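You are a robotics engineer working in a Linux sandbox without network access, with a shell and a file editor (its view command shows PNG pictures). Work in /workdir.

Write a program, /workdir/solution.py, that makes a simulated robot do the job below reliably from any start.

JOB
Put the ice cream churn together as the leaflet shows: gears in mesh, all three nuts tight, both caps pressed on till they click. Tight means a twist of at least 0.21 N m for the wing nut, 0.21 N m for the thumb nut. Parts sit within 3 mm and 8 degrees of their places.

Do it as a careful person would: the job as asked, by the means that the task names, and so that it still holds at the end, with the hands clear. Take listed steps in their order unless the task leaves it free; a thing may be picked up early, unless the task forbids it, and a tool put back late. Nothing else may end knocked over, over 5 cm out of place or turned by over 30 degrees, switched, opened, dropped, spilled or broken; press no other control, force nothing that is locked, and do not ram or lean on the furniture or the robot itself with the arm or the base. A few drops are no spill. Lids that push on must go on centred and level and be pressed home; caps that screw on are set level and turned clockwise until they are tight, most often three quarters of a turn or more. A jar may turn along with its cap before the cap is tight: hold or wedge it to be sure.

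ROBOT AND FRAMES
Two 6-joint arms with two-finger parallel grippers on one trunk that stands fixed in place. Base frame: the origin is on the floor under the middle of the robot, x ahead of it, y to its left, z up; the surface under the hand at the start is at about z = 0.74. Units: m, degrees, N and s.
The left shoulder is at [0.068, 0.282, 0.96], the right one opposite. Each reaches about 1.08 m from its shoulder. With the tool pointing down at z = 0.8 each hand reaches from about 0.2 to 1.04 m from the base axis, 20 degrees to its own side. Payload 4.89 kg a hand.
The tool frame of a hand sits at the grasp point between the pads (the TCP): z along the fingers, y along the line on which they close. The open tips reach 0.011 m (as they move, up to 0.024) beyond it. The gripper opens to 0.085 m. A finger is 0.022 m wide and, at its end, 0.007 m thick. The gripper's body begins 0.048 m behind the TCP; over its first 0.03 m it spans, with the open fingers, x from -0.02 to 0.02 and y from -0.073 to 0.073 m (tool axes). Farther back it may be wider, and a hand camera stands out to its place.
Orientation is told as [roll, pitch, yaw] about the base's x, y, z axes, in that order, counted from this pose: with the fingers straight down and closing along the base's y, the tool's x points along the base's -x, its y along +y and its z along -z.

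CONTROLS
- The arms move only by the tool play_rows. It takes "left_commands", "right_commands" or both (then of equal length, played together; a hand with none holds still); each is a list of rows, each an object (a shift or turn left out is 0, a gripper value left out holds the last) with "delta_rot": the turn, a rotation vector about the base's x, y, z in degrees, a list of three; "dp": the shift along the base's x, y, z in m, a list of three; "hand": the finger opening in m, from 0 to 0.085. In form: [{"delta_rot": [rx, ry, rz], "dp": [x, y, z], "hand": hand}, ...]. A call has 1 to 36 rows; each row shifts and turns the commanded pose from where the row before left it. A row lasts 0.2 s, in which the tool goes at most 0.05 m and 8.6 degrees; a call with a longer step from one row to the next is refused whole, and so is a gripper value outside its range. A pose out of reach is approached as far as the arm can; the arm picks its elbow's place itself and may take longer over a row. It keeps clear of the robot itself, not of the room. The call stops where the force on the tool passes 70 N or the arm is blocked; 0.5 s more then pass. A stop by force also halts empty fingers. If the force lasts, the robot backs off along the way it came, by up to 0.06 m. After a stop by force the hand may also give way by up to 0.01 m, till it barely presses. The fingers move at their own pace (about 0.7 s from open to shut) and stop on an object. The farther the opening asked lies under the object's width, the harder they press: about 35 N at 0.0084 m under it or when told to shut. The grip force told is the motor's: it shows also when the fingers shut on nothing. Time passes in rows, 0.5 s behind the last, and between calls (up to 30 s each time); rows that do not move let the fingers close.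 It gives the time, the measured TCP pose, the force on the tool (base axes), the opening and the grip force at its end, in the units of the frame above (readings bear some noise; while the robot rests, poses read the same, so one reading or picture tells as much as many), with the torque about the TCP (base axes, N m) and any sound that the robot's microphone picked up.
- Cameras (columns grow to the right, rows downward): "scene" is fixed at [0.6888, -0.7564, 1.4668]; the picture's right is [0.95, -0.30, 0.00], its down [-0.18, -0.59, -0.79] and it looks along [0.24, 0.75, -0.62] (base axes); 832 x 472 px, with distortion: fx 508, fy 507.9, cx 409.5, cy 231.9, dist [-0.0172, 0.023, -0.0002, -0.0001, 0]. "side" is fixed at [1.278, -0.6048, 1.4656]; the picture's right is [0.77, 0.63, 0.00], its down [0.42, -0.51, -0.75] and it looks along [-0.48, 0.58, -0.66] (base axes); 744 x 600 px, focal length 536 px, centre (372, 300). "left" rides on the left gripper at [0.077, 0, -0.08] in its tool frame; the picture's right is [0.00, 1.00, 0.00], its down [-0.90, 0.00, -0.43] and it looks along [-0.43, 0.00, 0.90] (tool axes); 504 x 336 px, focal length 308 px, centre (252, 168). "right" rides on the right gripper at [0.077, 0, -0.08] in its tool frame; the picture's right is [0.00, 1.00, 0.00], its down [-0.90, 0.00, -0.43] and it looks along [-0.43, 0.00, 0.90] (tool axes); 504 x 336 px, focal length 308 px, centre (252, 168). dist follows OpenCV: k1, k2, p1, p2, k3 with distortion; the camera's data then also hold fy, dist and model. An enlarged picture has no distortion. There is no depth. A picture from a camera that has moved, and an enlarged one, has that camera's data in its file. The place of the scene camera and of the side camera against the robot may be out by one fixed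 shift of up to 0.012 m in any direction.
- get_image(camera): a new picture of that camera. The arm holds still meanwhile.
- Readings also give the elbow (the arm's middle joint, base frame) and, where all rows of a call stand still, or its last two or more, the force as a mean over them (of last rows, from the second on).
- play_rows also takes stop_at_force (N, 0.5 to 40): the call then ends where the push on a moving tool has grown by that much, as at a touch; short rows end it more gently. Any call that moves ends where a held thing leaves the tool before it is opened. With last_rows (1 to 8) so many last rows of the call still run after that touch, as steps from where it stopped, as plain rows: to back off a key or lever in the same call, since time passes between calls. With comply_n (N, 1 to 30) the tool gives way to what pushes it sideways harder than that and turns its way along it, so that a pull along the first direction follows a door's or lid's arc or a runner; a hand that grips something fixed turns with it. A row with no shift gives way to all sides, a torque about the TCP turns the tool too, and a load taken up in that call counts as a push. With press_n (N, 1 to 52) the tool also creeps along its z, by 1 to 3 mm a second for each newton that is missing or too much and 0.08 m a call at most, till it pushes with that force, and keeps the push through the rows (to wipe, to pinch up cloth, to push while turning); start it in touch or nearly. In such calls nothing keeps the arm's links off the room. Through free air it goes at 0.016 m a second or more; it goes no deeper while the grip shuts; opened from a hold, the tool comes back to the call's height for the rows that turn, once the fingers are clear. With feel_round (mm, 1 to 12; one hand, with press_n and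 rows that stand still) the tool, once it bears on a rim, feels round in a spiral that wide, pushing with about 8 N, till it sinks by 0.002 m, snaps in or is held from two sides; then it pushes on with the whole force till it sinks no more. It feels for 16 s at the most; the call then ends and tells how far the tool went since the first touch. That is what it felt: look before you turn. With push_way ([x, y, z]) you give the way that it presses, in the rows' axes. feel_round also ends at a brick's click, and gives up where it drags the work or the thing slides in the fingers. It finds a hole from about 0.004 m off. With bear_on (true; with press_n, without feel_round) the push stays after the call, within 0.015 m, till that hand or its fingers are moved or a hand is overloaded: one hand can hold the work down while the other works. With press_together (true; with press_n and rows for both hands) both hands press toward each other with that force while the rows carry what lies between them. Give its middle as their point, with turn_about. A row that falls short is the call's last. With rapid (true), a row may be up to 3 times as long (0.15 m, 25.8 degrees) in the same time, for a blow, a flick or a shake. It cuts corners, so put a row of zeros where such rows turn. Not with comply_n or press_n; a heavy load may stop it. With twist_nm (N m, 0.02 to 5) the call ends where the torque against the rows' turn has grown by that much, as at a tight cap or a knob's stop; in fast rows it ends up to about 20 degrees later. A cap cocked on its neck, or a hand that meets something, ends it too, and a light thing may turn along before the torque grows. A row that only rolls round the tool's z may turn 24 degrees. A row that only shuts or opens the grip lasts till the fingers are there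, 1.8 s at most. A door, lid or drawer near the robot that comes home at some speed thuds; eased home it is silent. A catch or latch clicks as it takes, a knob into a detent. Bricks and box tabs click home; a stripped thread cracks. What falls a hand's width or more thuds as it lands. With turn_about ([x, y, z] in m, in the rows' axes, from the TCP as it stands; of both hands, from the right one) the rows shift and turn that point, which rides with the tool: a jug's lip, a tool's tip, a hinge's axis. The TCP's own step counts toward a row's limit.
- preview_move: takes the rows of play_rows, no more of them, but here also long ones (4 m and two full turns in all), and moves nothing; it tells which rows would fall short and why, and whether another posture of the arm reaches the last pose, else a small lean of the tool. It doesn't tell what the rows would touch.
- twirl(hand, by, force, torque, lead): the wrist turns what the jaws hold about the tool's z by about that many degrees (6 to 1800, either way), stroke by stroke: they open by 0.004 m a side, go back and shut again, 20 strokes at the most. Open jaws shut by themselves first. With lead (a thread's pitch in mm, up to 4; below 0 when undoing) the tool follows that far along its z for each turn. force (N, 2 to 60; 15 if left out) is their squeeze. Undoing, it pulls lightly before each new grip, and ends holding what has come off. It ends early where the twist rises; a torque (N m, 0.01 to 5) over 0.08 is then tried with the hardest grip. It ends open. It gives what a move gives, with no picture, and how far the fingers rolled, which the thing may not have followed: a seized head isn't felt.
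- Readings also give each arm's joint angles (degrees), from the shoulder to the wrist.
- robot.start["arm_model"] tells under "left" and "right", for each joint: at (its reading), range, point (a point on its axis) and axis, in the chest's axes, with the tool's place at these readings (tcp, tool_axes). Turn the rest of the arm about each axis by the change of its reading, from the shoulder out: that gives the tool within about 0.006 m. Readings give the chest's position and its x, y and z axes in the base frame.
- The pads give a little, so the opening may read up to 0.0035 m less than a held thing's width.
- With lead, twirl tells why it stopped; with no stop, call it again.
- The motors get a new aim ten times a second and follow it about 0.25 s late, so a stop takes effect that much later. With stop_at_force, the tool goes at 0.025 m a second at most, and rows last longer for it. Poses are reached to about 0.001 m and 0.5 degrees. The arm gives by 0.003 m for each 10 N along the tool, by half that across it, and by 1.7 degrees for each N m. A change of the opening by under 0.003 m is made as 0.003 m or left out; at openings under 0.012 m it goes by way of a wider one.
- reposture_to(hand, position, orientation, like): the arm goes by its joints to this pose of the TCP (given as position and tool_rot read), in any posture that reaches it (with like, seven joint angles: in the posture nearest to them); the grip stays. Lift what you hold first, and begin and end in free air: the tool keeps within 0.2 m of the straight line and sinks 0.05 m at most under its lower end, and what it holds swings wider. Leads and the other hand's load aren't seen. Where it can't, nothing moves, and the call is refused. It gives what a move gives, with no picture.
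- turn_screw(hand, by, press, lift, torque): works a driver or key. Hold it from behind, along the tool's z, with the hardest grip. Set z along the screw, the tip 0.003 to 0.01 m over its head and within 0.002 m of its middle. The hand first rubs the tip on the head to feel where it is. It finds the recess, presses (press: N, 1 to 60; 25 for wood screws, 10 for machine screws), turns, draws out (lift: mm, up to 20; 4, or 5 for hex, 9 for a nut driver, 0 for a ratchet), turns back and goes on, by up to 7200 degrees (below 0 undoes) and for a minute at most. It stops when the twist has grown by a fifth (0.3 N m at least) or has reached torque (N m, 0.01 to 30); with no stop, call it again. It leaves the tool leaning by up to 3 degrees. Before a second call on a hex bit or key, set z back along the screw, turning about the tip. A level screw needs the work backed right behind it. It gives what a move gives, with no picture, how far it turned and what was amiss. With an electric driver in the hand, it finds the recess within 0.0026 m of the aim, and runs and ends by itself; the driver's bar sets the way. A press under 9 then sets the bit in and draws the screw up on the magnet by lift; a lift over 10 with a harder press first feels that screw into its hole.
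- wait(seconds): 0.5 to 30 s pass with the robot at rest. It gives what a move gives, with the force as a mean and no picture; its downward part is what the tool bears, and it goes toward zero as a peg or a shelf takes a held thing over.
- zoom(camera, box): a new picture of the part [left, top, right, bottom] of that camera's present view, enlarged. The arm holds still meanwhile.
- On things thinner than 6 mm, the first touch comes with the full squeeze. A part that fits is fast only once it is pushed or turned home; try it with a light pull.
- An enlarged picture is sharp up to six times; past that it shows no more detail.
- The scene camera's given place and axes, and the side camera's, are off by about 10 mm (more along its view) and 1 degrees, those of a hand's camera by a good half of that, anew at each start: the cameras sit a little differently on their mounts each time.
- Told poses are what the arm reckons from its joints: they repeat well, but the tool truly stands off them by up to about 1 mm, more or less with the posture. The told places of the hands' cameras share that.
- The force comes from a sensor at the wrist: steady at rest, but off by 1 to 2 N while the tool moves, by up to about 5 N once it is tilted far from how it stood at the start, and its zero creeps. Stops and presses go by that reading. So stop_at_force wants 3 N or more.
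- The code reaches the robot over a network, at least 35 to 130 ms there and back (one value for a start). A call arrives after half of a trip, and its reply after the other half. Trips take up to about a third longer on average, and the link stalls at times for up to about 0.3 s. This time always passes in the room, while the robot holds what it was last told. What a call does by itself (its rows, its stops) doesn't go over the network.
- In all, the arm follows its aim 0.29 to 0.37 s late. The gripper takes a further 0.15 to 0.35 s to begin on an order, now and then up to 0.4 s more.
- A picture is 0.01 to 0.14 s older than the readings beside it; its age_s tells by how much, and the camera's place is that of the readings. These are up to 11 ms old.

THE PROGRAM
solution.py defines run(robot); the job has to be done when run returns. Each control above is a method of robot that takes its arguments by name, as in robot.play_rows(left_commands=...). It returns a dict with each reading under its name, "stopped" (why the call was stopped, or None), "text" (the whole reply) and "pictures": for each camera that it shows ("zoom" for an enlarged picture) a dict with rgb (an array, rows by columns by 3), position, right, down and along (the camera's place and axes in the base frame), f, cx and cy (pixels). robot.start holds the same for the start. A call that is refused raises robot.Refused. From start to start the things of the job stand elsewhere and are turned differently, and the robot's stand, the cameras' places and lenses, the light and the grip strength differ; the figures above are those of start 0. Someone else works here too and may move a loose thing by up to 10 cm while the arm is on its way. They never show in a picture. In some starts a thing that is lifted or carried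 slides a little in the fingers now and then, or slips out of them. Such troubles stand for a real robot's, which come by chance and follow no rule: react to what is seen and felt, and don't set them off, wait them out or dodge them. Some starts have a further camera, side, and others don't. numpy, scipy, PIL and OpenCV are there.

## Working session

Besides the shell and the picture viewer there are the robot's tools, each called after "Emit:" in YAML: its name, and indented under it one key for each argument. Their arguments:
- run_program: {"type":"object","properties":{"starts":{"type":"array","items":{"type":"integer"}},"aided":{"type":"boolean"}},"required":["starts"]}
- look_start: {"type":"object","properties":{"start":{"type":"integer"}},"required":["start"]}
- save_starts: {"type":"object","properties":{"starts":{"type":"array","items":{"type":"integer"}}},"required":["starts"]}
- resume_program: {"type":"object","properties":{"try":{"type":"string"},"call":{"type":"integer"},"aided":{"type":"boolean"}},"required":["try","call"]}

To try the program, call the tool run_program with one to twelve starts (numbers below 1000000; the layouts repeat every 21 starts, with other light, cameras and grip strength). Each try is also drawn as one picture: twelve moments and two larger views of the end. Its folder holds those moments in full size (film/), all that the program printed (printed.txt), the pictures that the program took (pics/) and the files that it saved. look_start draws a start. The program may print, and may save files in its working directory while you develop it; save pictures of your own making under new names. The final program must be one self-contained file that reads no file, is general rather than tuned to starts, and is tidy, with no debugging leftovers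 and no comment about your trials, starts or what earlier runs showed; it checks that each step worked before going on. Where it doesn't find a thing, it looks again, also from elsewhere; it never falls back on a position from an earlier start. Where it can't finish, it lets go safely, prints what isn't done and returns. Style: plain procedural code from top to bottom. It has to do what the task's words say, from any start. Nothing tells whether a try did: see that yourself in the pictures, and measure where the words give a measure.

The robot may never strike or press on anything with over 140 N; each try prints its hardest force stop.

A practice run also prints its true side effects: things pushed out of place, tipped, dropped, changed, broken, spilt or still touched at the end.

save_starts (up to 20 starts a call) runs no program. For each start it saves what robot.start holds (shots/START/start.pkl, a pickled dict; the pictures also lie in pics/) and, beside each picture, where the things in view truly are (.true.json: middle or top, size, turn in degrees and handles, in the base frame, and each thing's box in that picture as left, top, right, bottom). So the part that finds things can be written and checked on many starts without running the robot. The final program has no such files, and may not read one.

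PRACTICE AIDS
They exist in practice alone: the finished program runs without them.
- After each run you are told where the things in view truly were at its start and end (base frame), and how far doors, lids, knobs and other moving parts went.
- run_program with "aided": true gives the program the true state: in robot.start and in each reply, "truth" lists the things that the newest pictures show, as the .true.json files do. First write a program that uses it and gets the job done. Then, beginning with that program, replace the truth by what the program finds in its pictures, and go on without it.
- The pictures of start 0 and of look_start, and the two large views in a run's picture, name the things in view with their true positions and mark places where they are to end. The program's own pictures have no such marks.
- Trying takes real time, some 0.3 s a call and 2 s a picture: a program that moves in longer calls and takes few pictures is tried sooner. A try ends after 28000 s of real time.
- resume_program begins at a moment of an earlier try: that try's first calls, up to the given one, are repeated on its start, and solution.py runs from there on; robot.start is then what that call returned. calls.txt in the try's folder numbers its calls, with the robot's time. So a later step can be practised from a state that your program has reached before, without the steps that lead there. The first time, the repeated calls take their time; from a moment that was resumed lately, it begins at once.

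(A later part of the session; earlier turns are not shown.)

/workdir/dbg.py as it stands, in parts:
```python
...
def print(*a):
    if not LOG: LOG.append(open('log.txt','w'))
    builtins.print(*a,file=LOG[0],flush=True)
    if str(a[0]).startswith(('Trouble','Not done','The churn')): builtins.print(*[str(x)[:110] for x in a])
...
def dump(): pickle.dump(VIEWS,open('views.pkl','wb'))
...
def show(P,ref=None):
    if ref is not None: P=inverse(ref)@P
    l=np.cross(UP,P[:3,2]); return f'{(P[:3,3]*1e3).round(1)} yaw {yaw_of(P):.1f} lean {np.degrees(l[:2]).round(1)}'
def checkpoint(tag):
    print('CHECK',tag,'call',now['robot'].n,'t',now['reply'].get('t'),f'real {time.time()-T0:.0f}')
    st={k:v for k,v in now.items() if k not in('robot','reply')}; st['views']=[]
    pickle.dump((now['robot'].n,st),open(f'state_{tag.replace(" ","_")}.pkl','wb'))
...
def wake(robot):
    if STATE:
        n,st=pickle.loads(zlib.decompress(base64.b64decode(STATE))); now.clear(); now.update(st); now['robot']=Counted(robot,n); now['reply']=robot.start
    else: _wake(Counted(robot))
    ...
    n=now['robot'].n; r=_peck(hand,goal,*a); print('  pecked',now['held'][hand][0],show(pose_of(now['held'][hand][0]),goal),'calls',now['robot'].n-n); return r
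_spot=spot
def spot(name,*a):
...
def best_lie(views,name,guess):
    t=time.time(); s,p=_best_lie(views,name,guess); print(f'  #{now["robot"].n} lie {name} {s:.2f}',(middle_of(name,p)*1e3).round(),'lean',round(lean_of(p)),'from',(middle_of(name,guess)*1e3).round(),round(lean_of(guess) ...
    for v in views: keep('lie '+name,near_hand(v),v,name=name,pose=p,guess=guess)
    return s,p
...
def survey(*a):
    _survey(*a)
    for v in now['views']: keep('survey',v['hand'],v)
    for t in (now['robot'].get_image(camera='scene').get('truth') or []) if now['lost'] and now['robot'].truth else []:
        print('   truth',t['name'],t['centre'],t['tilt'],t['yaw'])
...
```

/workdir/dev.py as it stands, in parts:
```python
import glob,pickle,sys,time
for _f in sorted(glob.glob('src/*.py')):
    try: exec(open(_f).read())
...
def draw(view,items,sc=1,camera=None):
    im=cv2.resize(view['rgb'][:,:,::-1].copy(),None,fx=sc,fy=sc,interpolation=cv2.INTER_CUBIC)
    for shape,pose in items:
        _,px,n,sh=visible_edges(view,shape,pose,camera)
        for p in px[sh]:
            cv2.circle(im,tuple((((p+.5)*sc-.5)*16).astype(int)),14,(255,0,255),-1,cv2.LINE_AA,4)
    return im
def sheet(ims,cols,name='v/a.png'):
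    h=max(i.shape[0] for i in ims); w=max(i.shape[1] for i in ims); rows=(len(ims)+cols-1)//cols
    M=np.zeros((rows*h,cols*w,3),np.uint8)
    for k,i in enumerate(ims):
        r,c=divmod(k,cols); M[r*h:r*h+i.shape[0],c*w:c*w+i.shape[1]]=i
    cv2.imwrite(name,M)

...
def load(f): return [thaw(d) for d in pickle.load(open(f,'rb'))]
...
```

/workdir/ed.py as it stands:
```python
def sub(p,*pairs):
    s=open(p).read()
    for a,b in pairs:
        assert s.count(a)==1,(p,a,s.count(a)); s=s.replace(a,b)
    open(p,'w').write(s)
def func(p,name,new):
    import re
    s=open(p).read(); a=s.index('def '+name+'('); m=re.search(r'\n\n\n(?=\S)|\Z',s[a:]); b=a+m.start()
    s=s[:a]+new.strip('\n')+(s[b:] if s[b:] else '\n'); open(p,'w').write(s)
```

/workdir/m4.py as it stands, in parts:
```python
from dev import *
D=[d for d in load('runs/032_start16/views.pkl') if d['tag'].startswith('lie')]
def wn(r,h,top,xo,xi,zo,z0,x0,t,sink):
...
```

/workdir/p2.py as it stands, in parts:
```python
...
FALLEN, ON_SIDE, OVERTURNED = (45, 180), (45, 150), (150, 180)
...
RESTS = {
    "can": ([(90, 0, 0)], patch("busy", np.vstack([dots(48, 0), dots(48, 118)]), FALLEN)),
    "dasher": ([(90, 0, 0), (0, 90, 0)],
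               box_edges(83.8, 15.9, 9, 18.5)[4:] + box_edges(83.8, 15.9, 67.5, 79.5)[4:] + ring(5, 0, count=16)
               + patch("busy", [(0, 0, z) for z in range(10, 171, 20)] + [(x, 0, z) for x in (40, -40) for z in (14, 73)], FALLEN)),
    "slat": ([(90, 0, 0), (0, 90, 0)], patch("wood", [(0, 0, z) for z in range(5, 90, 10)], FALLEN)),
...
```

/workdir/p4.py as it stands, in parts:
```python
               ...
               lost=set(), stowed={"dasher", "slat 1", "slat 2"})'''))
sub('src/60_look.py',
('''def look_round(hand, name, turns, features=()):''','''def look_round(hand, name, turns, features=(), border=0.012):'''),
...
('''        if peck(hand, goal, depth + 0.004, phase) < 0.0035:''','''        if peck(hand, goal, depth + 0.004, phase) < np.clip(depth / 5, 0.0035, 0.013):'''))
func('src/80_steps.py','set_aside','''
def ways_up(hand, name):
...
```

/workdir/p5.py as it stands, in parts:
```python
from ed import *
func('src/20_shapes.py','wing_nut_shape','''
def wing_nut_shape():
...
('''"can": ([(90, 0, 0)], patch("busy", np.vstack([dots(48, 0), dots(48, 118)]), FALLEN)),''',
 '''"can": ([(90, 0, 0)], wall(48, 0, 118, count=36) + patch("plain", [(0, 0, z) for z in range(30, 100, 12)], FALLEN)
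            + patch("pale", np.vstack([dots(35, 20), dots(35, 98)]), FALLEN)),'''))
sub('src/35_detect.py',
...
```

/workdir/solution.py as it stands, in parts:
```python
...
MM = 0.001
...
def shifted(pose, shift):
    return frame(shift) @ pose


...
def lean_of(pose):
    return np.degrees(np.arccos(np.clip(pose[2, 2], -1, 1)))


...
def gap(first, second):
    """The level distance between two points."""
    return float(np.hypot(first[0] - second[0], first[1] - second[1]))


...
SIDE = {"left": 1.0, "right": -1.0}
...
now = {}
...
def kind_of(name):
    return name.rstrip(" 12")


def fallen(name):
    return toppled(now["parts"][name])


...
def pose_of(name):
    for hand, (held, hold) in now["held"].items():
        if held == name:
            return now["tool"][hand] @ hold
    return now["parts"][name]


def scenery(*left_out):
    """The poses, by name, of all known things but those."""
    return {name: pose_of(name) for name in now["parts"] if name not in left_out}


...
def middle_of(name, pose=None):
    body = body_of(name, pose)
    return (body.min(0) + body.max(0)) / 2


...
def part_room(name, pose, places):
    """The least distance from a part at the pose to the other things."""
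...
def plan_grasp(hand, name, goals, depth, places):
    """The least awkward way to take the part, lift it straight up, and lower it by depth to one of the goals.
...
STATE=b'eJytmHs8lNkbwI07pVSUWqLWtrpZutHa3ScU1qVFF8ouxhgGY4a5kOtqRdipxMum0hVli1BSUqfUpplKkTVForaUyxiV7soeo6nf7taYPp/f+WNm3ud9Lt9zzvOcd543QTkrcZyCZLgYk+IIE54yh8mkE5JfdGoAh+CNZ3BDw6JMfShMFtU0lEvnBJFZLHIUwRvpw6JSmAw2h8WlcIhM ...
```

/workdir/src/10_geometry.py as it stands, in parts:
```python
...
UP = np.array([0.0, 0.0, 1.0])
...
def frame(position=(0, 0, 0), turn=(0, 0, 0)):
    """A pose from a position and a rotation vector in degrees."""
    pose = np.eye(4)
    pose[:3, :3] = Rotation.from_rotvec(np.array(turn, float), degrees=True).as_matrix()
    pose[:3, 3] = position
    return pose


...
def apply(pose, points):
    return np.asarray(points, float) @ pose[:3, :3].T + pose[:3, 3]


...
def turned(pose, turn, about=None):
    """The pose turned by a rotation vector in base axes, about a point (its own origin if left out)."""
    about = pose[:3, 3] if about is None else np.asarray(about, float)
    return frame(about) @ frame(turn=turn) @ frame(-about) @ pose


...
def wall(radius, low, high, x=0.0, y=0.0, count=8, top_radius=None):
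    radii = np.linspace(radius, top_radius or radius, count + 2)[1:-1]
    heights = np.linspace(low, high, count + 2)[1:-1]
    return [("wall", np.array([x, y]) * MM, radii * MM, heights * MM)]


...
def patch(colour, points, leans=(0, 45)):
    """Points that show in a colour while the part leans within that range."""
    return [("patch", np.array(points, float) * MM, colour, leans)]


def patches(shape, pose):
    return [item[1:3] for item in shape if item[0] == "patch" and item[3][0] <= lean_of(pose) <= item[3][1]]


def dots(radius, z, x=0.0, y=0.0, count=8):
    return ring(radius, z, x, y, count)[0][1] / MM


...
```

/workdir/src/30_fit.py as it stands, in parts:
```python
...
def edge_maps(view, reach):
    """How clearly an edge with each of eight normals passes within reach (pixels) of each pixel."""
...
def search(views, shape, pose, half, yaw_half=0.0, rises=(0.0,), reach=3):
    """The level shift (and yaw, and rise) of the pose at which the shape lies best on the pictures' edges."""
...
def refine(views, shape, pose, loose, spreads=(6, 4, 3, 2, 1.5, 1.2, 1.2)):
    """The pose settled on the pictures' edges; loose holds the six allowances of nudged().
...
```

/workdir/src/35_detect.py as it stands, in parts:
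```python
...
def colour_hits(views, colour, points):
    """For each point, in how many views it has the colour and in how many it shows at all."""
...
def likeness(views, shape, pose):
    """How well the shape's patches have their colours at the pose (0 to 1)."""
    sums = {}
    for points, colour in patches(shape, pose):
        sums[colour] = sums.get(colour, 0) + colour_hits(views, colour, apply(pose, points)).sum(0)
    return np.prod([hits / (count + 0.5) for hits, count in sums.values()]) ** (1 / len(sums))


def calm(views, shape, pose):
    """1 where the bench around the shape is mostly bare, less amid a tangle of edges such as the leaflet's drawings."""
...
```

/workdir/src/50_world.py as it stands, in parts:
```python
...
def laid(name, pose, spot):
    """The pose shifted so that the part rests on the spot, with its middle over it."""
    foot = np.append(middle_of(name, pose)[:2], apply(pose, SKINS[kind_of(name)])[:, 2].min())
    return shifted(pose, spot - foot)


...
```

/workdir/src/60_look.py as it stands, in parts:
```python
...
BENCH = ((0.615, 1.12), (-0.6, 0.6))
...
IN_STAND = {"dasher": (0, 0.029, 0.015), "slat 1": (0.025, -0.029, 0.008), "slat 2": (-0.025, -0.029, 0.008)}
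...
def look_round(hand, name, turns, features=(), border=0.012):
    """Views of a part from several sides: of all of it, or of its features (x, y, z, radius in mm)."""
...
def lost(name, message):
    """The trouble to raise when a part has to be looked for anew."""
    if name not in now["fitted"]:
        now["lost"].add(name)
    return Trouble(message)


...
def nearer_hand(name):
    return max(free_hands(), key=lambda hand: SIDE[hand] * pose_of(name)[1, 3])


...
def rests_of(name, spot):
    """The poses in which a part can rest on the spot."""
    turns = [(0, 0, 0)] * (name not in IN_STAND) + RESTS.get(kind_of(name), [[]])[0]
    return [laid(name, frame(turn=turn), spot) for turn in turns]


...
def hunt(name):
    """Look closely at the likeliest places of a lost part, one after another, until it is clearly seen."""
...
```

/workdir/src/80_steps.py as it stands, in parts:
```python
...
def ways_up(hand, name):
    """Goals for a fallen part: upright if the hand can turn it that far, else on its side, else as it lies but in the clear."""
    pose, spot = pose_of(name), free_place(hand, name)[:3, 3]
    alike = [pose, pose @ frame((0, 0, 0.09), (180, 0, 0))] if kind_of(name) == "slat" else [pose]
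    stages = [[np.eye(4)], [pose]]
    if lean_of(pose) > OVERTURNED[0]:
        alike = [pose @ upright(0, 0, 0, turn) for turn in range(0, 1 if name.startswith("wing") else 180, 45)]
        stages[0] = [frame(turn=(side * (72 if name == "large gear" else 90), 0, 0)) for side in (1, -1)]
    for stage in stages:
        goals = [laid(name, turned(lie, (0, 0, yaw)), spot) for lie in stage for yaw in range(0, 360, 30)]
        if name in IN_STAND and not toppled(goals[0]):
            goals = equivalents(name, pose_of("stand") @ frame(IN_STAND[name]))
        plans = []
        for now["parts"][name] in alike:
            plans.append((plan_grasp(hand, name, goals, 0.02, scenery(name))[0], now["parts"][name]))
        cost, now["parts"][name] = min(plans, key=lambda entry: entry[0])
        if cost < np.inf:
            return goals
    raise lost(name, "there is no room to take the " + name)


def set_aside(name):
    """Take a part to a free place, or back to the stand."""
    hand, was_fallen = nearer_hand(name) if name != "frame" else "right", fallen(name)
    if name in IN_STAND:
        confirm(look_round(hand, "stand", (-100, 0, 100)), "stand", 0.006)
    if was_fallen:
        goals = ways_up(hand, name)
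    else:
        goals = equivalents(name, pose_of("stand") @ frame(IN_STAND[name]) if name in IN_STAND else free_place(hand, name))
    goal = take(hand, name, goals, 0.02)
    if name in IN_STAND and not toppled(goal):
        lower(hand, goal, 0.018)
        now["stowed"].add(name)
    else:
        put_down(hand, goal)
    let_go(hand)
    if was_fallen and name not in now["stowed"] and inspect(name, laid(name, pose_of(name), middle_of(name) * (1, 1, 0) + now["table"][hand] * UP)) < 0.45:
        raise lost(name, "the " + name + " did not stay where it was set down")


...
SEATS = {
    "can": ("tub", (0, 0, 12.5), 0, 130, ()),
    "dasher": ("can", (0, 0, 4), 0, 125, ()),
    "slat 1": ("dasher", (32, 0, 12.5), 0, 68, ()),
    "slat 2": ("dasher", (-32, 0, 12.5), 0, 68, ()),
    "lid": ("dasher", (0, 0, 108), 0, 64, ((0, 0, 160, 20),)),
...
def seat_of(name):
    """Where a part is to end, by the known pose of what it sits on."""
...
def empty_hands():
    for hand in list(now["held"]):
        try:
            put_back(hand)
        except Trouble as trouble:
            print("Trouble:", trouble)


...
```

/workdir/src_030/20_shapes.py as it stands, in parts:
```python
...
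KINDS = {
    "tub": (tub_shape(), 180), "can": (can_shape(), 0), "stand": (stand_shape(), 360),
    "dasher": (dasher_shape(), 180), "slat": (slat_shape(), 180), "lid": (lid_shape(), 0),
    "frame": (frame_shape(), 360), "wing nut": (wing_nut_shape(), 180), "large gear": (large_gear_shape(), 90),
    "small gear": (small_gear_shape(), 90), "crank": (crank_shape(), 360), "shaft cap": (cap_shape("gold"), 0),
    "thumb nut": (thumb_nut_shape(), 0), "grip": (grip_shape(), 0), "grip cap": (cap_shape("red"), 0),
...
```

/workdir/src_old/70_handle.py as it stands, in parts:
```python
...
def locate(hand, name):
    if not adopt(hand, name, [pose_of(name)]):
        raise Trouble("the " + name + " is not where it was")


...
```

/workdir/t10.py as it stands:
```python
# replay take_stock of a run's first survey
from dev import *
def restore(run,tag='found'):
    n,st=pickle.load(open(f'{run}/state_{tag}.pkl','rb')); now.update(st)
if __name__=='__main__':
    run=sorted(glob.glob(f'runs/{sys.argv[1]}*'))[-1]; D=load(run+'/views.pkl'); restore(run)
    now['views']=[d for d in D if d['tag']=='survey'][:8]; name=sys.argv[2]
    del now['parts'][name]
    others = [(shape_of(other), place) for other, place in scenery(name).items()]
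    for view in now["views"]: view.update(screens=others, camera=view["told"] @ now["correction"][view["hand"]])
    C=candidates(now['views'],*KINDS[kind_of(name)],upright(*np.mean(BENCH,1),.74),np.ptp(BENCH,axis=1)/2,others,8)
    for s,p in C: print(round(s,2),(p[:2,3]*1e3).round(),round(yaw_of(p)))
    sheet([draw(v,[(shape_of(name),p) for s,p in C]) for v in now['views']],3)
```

```bash
cd /workdir && cat > t14.py <<'E'
from dev import *
from t10 import restore
run='runs/032_start16'; D=load(run+'/views.pkl'); restore(run); V=[d for d in D if d['tag']=='survey'][:8]
sh=KINDS['can'][0]+RESTS['can'][1]
v=V[1]; ray=v['camera'][:3,:3]@np.append((np.array([358,172])-v['centre'])/v['f'],1); c=v['camera'][:3,3]+ray*(0.788-v['camera'][2,3])/ray[2]; print(c)
res=[]
for yaw in range(0,360,10):
    P=laid('can',turned(frame(turn=(90,0,0)),(0,0,yaw)),c*(1,1,0)+.74*UP); P,s=search([V[1],V[3]],sh,P,0.03); res.append((s,yaw,P))
res.sort(key=lambda e:-e[0]); print([(round(s,2),y) for s,y,_ in res[:6]])
P=res[0][2]; P,s=refine([V[1],V[3]],sh,P,(.003,.003,0,0,0,4)); print(P,s,likeness(V,sh,P),calm(V,sh,P))
for pts,col in patches(sh,P): print(col,colour_hits(V,col,apply(P,pts)).sum(0))
ims=[draw(V[i],[(sh,P)],1.5) for i in (1,3)]
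ims+=[cv2.resize(np.dstack([edge_maps(V[i],1).max(0)*255]*3).astype(np.uint8),None,fx=1.5,fy=1.5) for i in (1,3)]
sheet(ims,2)
E
python3 t14.py
```

```text
[0.702 0.519 0.788]
[(0.69, 150), (0.64, 330), (0.51, 160), (0.47, 340), (0.4, 250), (0.4, 140)]
[[-0.889 -0.     0.457  0.679]
 [ 0.457 -0.     0.889  0.463]
 [ 0.     1.     0.     0.788]
 [ 0.     0.     0.     1.   ]] 0.8471746444702148 0.5561877 0.93223405
plain [3. 9.]
pale [24. 24.]
```

View /workdir/v/a.png

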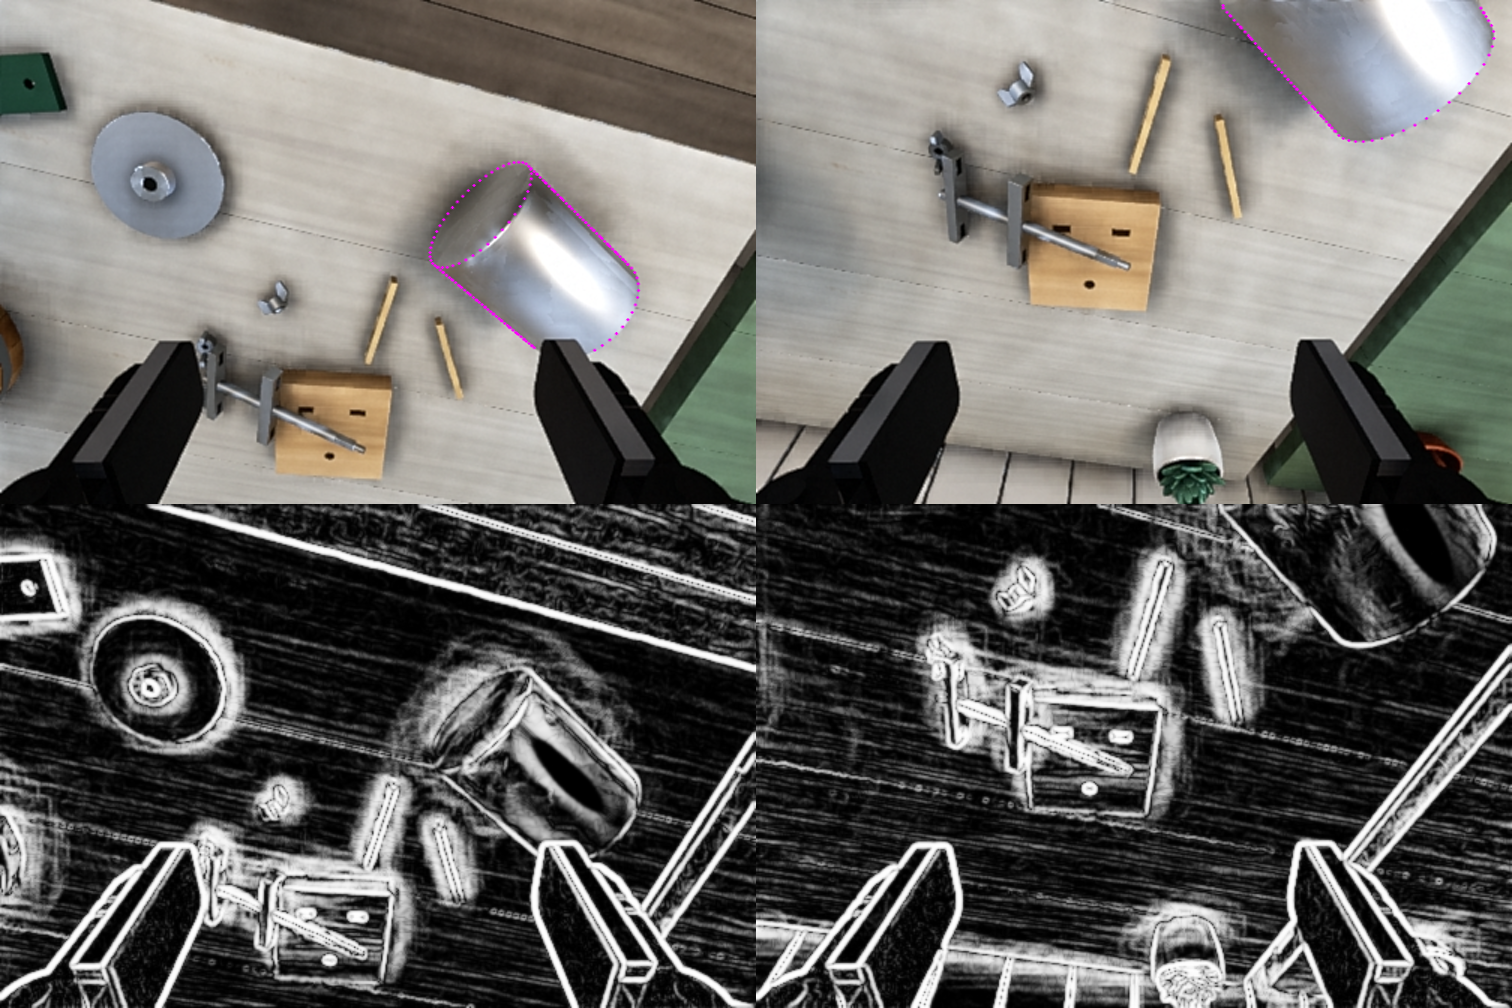

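```bash
cd /workdir && python3 - <<'E'
from ed import *
sub('src/20_shapes.py',
('''wall(48, 0, 118, count=36) + patch("plain", [(0, 0, z) for z in range(30, 100, 12)], FALLEN)
            + patch("pale", np.vstack([dots(35, 20), dots(35, 98)]), FALLEN)),''',
'''wall(48, 0, 118, count=36) + patch("busy", np.vstack([dots(48, 0), dots(48, 118)]), FALLEN)
            + patch("plain", np.vstack([dots(85, -25), dots(85, 143)]), FALLEN) + patch("pale", dots(35, 59), FALLEN)),'''))
E
python3 t14.py; python3 t13.py runs/032_start16 can; for s in 13 15; do sed 's/\[:8\]/[-8:]/' t13.py > /tmp/t13b.py; cp /tmp/t13b.py t13b.py; python3 t13b.py runs/031_start$s can "wing nut" "thumb nut"; done
```

```text
[0.702 0.519 0.788]
[(0.69, 150), (0.64, 330), (0.51, 160), (0.47, 340), (0.4, 250), (0.4, 140)]
[[-0.889 -0.     0.457  0.679]
 [ 0.457 -0.     0.889  0.463]
 [ 0.     1.     0.     0.788]
 [ 0.     0.     0.     1.   ]] 0.8471746444702148 0.7577175 0.93223405
busy [20. 22.]
plain [13. 25.]
pale [12. 12.]
can t 18.5 [(0.6, 679, 463, (90, 0, 0)), (0.49, 733, 568, (90, 0, 0)), (0.27, 809, 535, (90, 0, 0)), (0.25, 900, 395, (90, 0, 0))]
can t 15.1 [(0.48, 733, 402, (90, 0, 0)), (0.41, 780, 509, (90, 0, 0)), (0.26, 747, 492, (90, 0, 0)), (0.22, 828, 408, (90, 0, 0))]
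wing nut t 20.5 [(0.74, 741, 222, (0, 0, 0)), (0.53, 709, 365, (0, 0, 0)), (0.53, 741, 216, (123, 0, 0)), (0.51, 740, 222, (180, 0, 0))]
thumb nut t 3.5 [(0.52, 707, -284, (0, 0, 0)), (0.37, 1072, -453, (92, 0, 0)), (0.35, 1071, -438, (92, 0, 0)), (0.32, 1066, -446, (0, 0, 0))]
can t 15.3 [(0.58, 718, 532, (90, 0, 0)), (0.49, 759, 643, (90, 0, 0)), (0.29, 903, 626, (90, 0, 0)), (0.27, 821, 602, (90, 0, 0))]
wing nut t 18.6 [(0.47, 808, 279, (180, 0, 0)), (0.45, 892, 530, (88, -16, -16)), (0.41, 904, 579, (123, 0, 0)), (0.41, 892, 531, (88, 16, 16))]
thumb nut t 2.5 [(0.51, 790, -200, (92, 0, 0)), (0.42, 1074, -485, (0, 0, 0)), (0.38, 777, -206, (92, 0, 0)), (0.36, 1056, -490, (92, 0, 0))]
```

```bash
cd /workdir && cat > p6.py <<'E'
from ed import *
import re,glob
for f in glob.glob('src/*.py')+['dbg.py']:
    s=open(f).read()
    s=re.sub(r'(?<![\w"])spots\(',r'sightings(',s); s=re.sub(r'(?<![\w"])spot\(',r'locate(',s)
    s=s.replace('_spot=spot','_spot=locate')
    open(f,'w').write(s)
func('src/60_look.py','guesses','''
def due():
    """The part that the leaflet asks for next."""
    return next(name for name in SEATS if name not in now["fitted"])


def sightings_off_bench(name):
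    """Sightings of a lost part on top of the stand or the churn, in its slot in the stand, or on its seat."""
    tub, found = pose_of("tub")[:3, 3], []
    tops = [(tub + height * UP, 0.13) for height in (0.134, 0.16) if height < 0.15 or "frame" in now["fitted"]]
    homes = [shifted(seat_of(name), SEATS[name][2] * MM * UP)] if name == due() else []
    if "stand" in now["parts"]:
        tops.append((pose_of("stand")[:3, 3] + 0.024 * UP, 0.07))
        homes += [pose_of("stand") @ frame(IN_STAND[name])] if name in IN_STAND else []
    for spot, half in tops:
        for rest in rests_of(name, spot) if gap(spot, pose_of(name)[:3, 3]) < 0.25 else ():
            found += [(0.8 * score, pose) for score, pose in sightings(name, rest, (half, half), 4)
                      if abs(part_room(name, pose, scenery(name))) < 0.005]
    return found + [(score + 0.1, pose) for home in homes for score, pose in sightings(name, home, (0.004, 0.004), 1, False)]


def guesses(name):
    """Where the wide views suggest that a lost part is, likeliest first."""
    middle_of_bench = np.append(np.mean(BENCH, 1), np.mean(list(now["table"].values())))
    found = [entry for rest in rests_of(name, middle_of_bench)
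             for entry in sightings(name, rest, np.ptp(BENCH, axis=1) / 2 + 0.02, 4)]
    if name in now["parts"] and name in SEATS:
        found += sightings_off_bench(name)

    def weight(entry):
        middle = middle_of(name, entry[1])
        doubts = sum(kind == kind_of(name) and gap(place, middle) < 0.015 for kind, place in now["refuted"])
        distance = gap(middle, pose_of(name)[:3, 3]) if name in now["parts"] else 0.0
        return entry[0] * 0.7 ** doubts / (1 + distance ** 2 / 0.2)

    picked = []
    for _, pose in sorted(found, key=lambda entry: -weight(entry)):
        if not is_twin(name, pose) and all(np.linalg.norm(middle_of(name, pose) - middle_of(name, other)) > 0.02 for other in picked):
            picked.append(pose)
    return picked
''')
func('src/60_look.py','inspect','''
def is_twin(name, pose):
    """Whether the other part of the same kind is known to be there."""
    return any(kind_of(other) == kind_of(name) and np.linalg.norm(middle_of(other) - middle_of(name, pose)) < 0.012
               for other in scenery(name, *now["lost"]))


def inspect(name, guess):
    """Look closely at where a part may be, and note how it lies there. Returns the merit of that."""
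    now["parts"][name] = guess
    views = look_round(nearer_hand(name), name, (-110, 0, 110), border=0.022)
    score, now["parts"][name] = best_lie(views, name, guess)
    return 0.0 if is_twin(name, pose_of(name)) else score
''')
sub('src/80_steps.py',
('''        plans = []
        for now["parts"][name] in alike:
            plans.append((plan_grasp(hand, name, goals, 0.02, scenery(name))[0], now["parts"][name]))
''','''        plans = []
        for lie in alike:
            now["parts"][name] = lie
            plans.append((plan_grasp(hand, name, goals, 0.02, scenery(name))[0], lie))
'''),
('''    if was_fallen and name not in now["stowed"] and inspect(name, laid(name, pose_of(name), middle_of(name) * (1, 1, 0) + now["table"][hand] * UP)) < 0.45:
        raise lost(name, "the " + name + " did not stay where it was set down")
''','''    if was_fallen and name not in now["stowed"]:
        spot = np.append(middle_of(name)[:2], now["table"][hand])
        if inspect(name, laid(name, pose_of(name), spot)) < 0.45:
            raise lost(name, "the " + name + " did not stay where it was set down")
'''))
sub('dbg.py',('''        n,st=pickle.loads(zlib.decompress(base64.b64decode(STATE))); now.clear()''',
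'''        L=[pickle.loads(zlib.decompress(base64.b64decode(s))) for s in STATE]
        n,st=min(L,key=lambda e:sum(np.linalg.norm(e[1]['tool'][h][:3,3]-robot.start[h+'_position']) for h in SIDE)); st.setdefault('stowed',set()); st.setdefault('lost',set()); now.clear()'''))
E
python3 p6.py && cat > mk.sh <<'E'
#!/bin/bash
# usage: mk.sh exp.py [state.pkl ...] -> dev solution
cd /workdir; cat src/*.py dbg.py "$1" > solution.py; shift
if [ -n "$1" ]; then python3 - "$@" <<'P'
import sys,base64,zlib,pickle
L=[]
for f in sys.argv[1:]:
    b=open(f,'rb').read(); L.append(base64.b64encode(zlib.compress(b))); print(f,'resume at call',pickle.loads(b)[0])
open('solution.py','a').write('\nSTATE=%r\n'%L)
P
fi
python3 -m py_compile solution.py
E
grep -n "spot(\|spots(\|locate(\|sightings(" src/*.py dbg.py | cut -c1-150
cat > e.py <<'E'

def run(robot):
  try:
    wake(robot)
    names=['can','dasher','slat 1','slat 2','large gear','small gear','crank','grip','thumb nut','shaft cap','grip cap','wing nut 1','wing nut 2']
    survey()
    now['lost']=set(names if now['robot'].n<400 else ['can','wing nut 2']); now['stowed']=set()
    for n in ('can','wing nut 2'):
        if pose_of(n)[1,3]<0 or now['robot'].n>400: del now['parts'][n]
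    for name in names:
        if name in now['lost']: hunt(name); print('HUNTED',name,name not in now['lost'])
    checkpoint('hunted')
    for name in ['thumb nut','shaft cap','grip cap','grip','crank','small gear','large gear','slat 1','slat 2','dasher','wing nut 1','wing nut 2','can']:
        for k in range(3):
            try:
                if name in now['lost']: empty_hands(); survey(); hunt(name)
                if name in now['parts'] and name not in now['lost'] and fallen(name):
                    print('UP',name,round(lean_of(pose_of(name)))); set_aside(name); print('  ->',show(pose_of(name)),round(lean_of(pose_of(name))))
            except Trouble as t: print('Trouble',t); empty_hands()
        checkpoint('up '+name)
  finally: dump()
E
./mk.sh e.py runs/032_start16/state_hunted.pkl runs/031_start13/state_end.pkl runs/031_start15/state_end.pkl
```

```text
src/60_look.py:173:def sightings(name, start, half, count=6, blocked=True):
src/60_look.py:182:def locate(name, middle=np.mean(BENCH, 1), half=np.ptp(BENCH, axis=1) / 2):
src/60_look.py:185:    return max(sightings(name, start, half), key=lambda entry: entry[0], default=(0.0, None))
src/60_look.py:206:            score, pose = locate(name, pose_of(name)[:3, 3], (0.012, 0.012)) if name in now["parts"] else (0.0, None)
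src/60_look.py:208:                score, pose = locate(name)
src/60_look.py:288:            found += [(0.8 * score, pose) for score, pose in sightings(name, rest, (half, half), 4)
src/60_look.py:290:    return found + [(score + 0.1, pose) for home in homes for score, pose in sightings(name, home, (0.004, 0.004), 1, False)]
src/60_look.py:297:             for entry in sightings(name, rest, np.ptp(BENCH, axis=1) / 2 + 0.02, 4)]
src/80_steps.py:305:        pose = locate(name)[1]
dbg.py:87:def locate(name,*a):
dbg.py:88:    s,p=_spot(name,*a); print('  spot',name,len(a),round(s,2),None if p is None else [*(p[:2,3]*1e3).round().astype(int).tolist(),round(yaw_
runs/032_start16/state_hunted.pkl resume at call 446
runs/031_start13/state_end.pkl resume at call 277
runs/031_start15/state_end.pkl resume at call 295
```

Emit:
resume_program:
  try: "032_start16"
  call: 446
  aided: true

```text
start 16: the program ran to its end; ended at 2827 s after 799 calls; force stops 0; side effects: none; picture: runs/033_start16/film.png
truly, at the start (base frame, m): churn tub middle [0.932, 0.018, 0.826], turned -100.0 degrees; cream can middle [0.959, 0.235, 0.799], turned -95.0 degrees; dasher middle [0.97, 0.412, 0.84], turned -80.0 degrees; scraper slat middle [0.906, 0.427, 0.793], turned -80.0 degrees; scraper slat middle [0.915, 0.377, 0.793], turned -80.0 degrees; can lid middle [0.723, 0.223, 0.752], turned -95.0 degrees; gear frame middle [0.707, 0.024, 0.761], turned -73.0 degrees; large gear middle [0.949, -0.192, 0.749], turned -72.0 degrees; small gear middle [0.966, -0.297, 0.768], turned -107.0 degrees; crank arm middle [0.86, -0.232, 0.768], turned -73.0 degrees; crank grip middle [0.803, -0.27, 0.758], turned -94.0 degrees; wing nut middle [0.824, 0.306, 0.75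], turned -60.0 degrees; wing nut middle [0.76, 0.317, 0.75], turned -75.0 degrees; shaft cap middle [0.728, -0.203, 0.747], turned -97.0 degrees; thumb nut middle [0.776, -0.157, 0.748], turned -96.0 degrees; grip cap middle [0.779, -0.319, 0.747], turned -108.0 degrees
truly, at the end (base frame, m): churn tub middle [0.932, 0.018, 0.826], turned -100.0 degrees; cream can middle [0.671, 0.541, 0.787], turned -34.0 degrees; dasher middle [0.97, 0.412, 0.84], turned -80.0 degrees; scraper slat middle [0.907, 0.426, 0.793], turned 100.0 degrees; scraper slat middle [0.803, 0.424, 0.747], turned -1.0 degrees; can lid middle [0.723, 0.223, 0.752], turned -95.0 degrees; gear frame middle [0.707, 0.024, 0.761], turned -73.0 degrees; large gear middle [0.834, -0.363, 0.749], turned 179.0 degrees; small gear middle [0.91, -0.224, 0.768], turned -68.0 degrees; crank arm middle [0.843, -0.255, 0.753], turned -101.0 degrees; crank grip middle [0.759, -0.3, 0.758], turned -110.0 degrees; wing nut middle [0.877, 0.267, 0.75], turned 174.0 degrees; wing nut middle [0.784, 0.35, 0.747], turned 88.0 degrees; shaft cap middle [0.689, -0.201, 0.747], turned -102.0 degrees; thumb nut middle [0.658, -0.273, 0.748], turned 48.0 degrees; grip cap middle [0.882, -0.447, 0.747], turned -136.0 degrees
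Trouble the hand met something at the slat 1
Trouble the hand met something at the slat 1
Trouble there is nothing under the slat 1
Trouble the left hand was stopped on its way: stopped in row 3 (left hand): the held thing left the tool; the commande
Trouble: the dasher has slipped out of the fingers
Trouble the wing nut 2 did not stay where it was set down
Trouble there is no room to take the wing nut 2
Trouble there is no room to take the can
Trouble there is no room to take the can
Trouble there is no room to take the can
```

Emit:
resume_program:
  try: "031_start13"
  call: 277
  aided: true

```text
start 13: the program ran to its end; ended at 2524 s after 959 calls; force stops 0; side effects: none; picture: runs/034_start13/film.png
truly, at the start (base frame, m): churn tub middle [0.881, -0.003, 0.826], turned -91.0 degrees; cream can middle [0.973, 0.222, 0.799], turned -100.0 degrees; dasher middle [0.929, 0.402, 0.84], turned -85.0 degrees; scraper slat middle [0.867, 0.422, 0.793], turned -85.0 degrees; scraper slat middle [0.872, 0.372, 0.793], turned -85.0 degrees; can lid middle [0.823, 0.241, 0.752], turned -112.0 degrees; gear frame middle [0.7, 0.0, 0.761], turned -92.0 degrees; large gear middle [0.939, -0.205, 0.749], turned -78.0 degrees; small gear middle [0.961, -0.32, 0.768], turned -82.0 degrees; crank arm middle [0.851, -0.236, 0.768], turned -88.0 degrees; crank grip middle [0.798, -0.265, 0.758], turned -87.0 degrees; wing nut middle [0.729, 0.222, 0.75], turned -99.0 degrees; wing nut middle [0.708, 0.365, 0.75], turned -91.0 degrees; shaft cap middle [0.731, -0.239, 0.747], turned -115.0 degrees; thumb nut middle [0.754, -0.175, 0.748], turned -107.0 degrees; grip cap middle [0.875, -0.307, 0.747], turned -91.0 degrees
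truly, at the end (base frame, m): churn tub middle [0.881, -0.003, 0.826], turned -91.0 degrees; cream can middle [-0.011, 0.388, 0.048], turned -78.0 degrees; dasher middle [0.93, 0.401, 0.84], turned -84.0 degrees; scraper slat middle [0.759, 0.355, 0.743], turned -78.0 degrees; scraper slat middle [0.867, 0.419, 0.793], turned -83.0 degrees; can lid middle [0.823, 0.241, 0.752], turned -112.0 degrees; gear frame middle [0.7, 0.0, 0.761], turned -92.0 degrees; large gear middle [0.715, -0.399, 0.749], turned 91.0 degrees; small gear middle [0.872, -0.373, 0.755], turned 140.0 degrees; crank arm middle [0.804, -0.226, 0.768], turned 0.0 degrees; crank grip middle [0.811, -0.3, 0.758], turned 72.0 degrees; wing nut middle [0.741, 0.222, 0.75], turned -177.0 degrees; wing nut middle [0.708, 0.365, 0.75], turned -91.0 degrees; shaft cap middle [0.66, -0.224, 0.747], turned -56.0 degrees; grip cap middle [0.91, -0.25, 0.749], turned 84.0 degrees; leaflet middle [1.127, -0.309, 0.873], turned -97.0 degrees
Trouble the hand missed the small gear
Trouble there is no room to take the small gear
Trouble there is no room to take the small gear
Trouble the large gear did not stay where it was set down
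Trouble there is no room to take the slat 1
Trouble there is no room to take the slat 1
Trouble there is no room to take the slat 1
Trouble the slat 2 does not go in
Trouble the dasher sits askew in the fingers
Trouble the left hand was stopped on its way: stopped in row 5 (left hand): the held thing left the tool; the commande
Trouble: the dasher has slipped out of the fingers
Trouble the can is not where it was
Trouble the hand missed the can
Trouble there is no room to take the can
```

Emit:
resume_program:
  try: "031_start15"
  call: 295
  aided: true

```text
start 15: the program ran to its end; ended at 2477 s after 817 calls; force stops 0; side effects: none; picture: runs/035_start15/film.png
truly, at the start (base frame, m): churn tub middle [0.934, 0.026, 0.826], turned -85.0 degrees; cream can middle [1.007, 0.254, 0.799], turned -93.0 degrees; dasher middle [0.942, 0.39, 0.84], turned -109.0 degrees; scraper slat middle [0.893, 0.432, 0.793], turned -109.0 degrees; scraper slat middle [0.877, 0.385, 0.793], turned -109.0 degrees; can lid middle [0.707, 0.222, 0.752], turned -109.0 degrees; gear frame middle [0.7, -0.001, 0.761], turned -83.0 degrees; large gear middle [0.954, -0.221, 0.749], turned -89.0 degrees; small gear middle [0.964, -0.302, 0.768], turned -63.0 degrees; crank arm middle [0.866, -0.248, 0.768], turned -119.0 degrees; crank grip middle [0.826, -0.364, 0.758], turned -84.0 degrees; wing nut middle [0.825, 0.25, 0.75], turned -95.0 degrees; wing nut middle [0.74, 0.42, 0.75], turned -59.0 degrees; shaft cap middle [0.696, -0.191, 0.747], turned -104.0 degrees; thumb nut middle [0.762, -0.177, 0.748], turned -106.0 degrees; grip cap middle [0.715, -0.271, 0.747], turned -110.0 degrees
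truly, at the end (base frame, m): churn tub middle [0.934, 0.026, 0.826], turned -85.0 degrees; cream can middle [0.742, 0.578, 0.787], turned -21.0 degrees; dasher middle [0.942, 0.389, 0.84], turned -108.0 degrees; scraper slat middle [0.894, 0.433, 0.793], turned -109.0 degrees; scraper slat middle [0.873, 0.386, 0.793], turned 71.0 degrees; can lid middle [0.707, 0.222, 0.752], turned -109.0 degrees; gear frame middle [0.7, -0.001, 0.761], turned -83.0 degrees; large gear middle [0.764, -0.512, 0.749], turned 146.0 degrees; small gear middle [0.914, -0.273, 0.755], turned 72.0 degrees; crank arm middle [0.784, -0.204, 0.768], turned -1.0 degrees; crank grip middle [0.734, -0.426, 0.758], turned -99.0 degrees; wing nut middle [0.833, 0.249, 0.75], turned 91.0 degrees; wing nut middle [0.74, 0.469, 0.75], turned 173.0 degrees; shaft cap middle [0.646, -0.224, 0.747], turned 7.0 degrees; thumb nut middle [0.764, -0.328, 0.748], turned 150.0 degrees; grip cap middle [0.709, -0.252, 0.747], turned 35.0 degrees
Trouble the right hand was stopped on its way: stopped in row 15 (right hand): the held thing left the tool; the comma
Trouble: the shaft cap has slipped out of the fingers
Trouble the grip cap did not stay where it was set down
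Trouble the large gear did not stay where it was set down
Trouble the hand missed the wing nut 2
Trouble there is no room to take the can
Trouble there is no room to take the can
```

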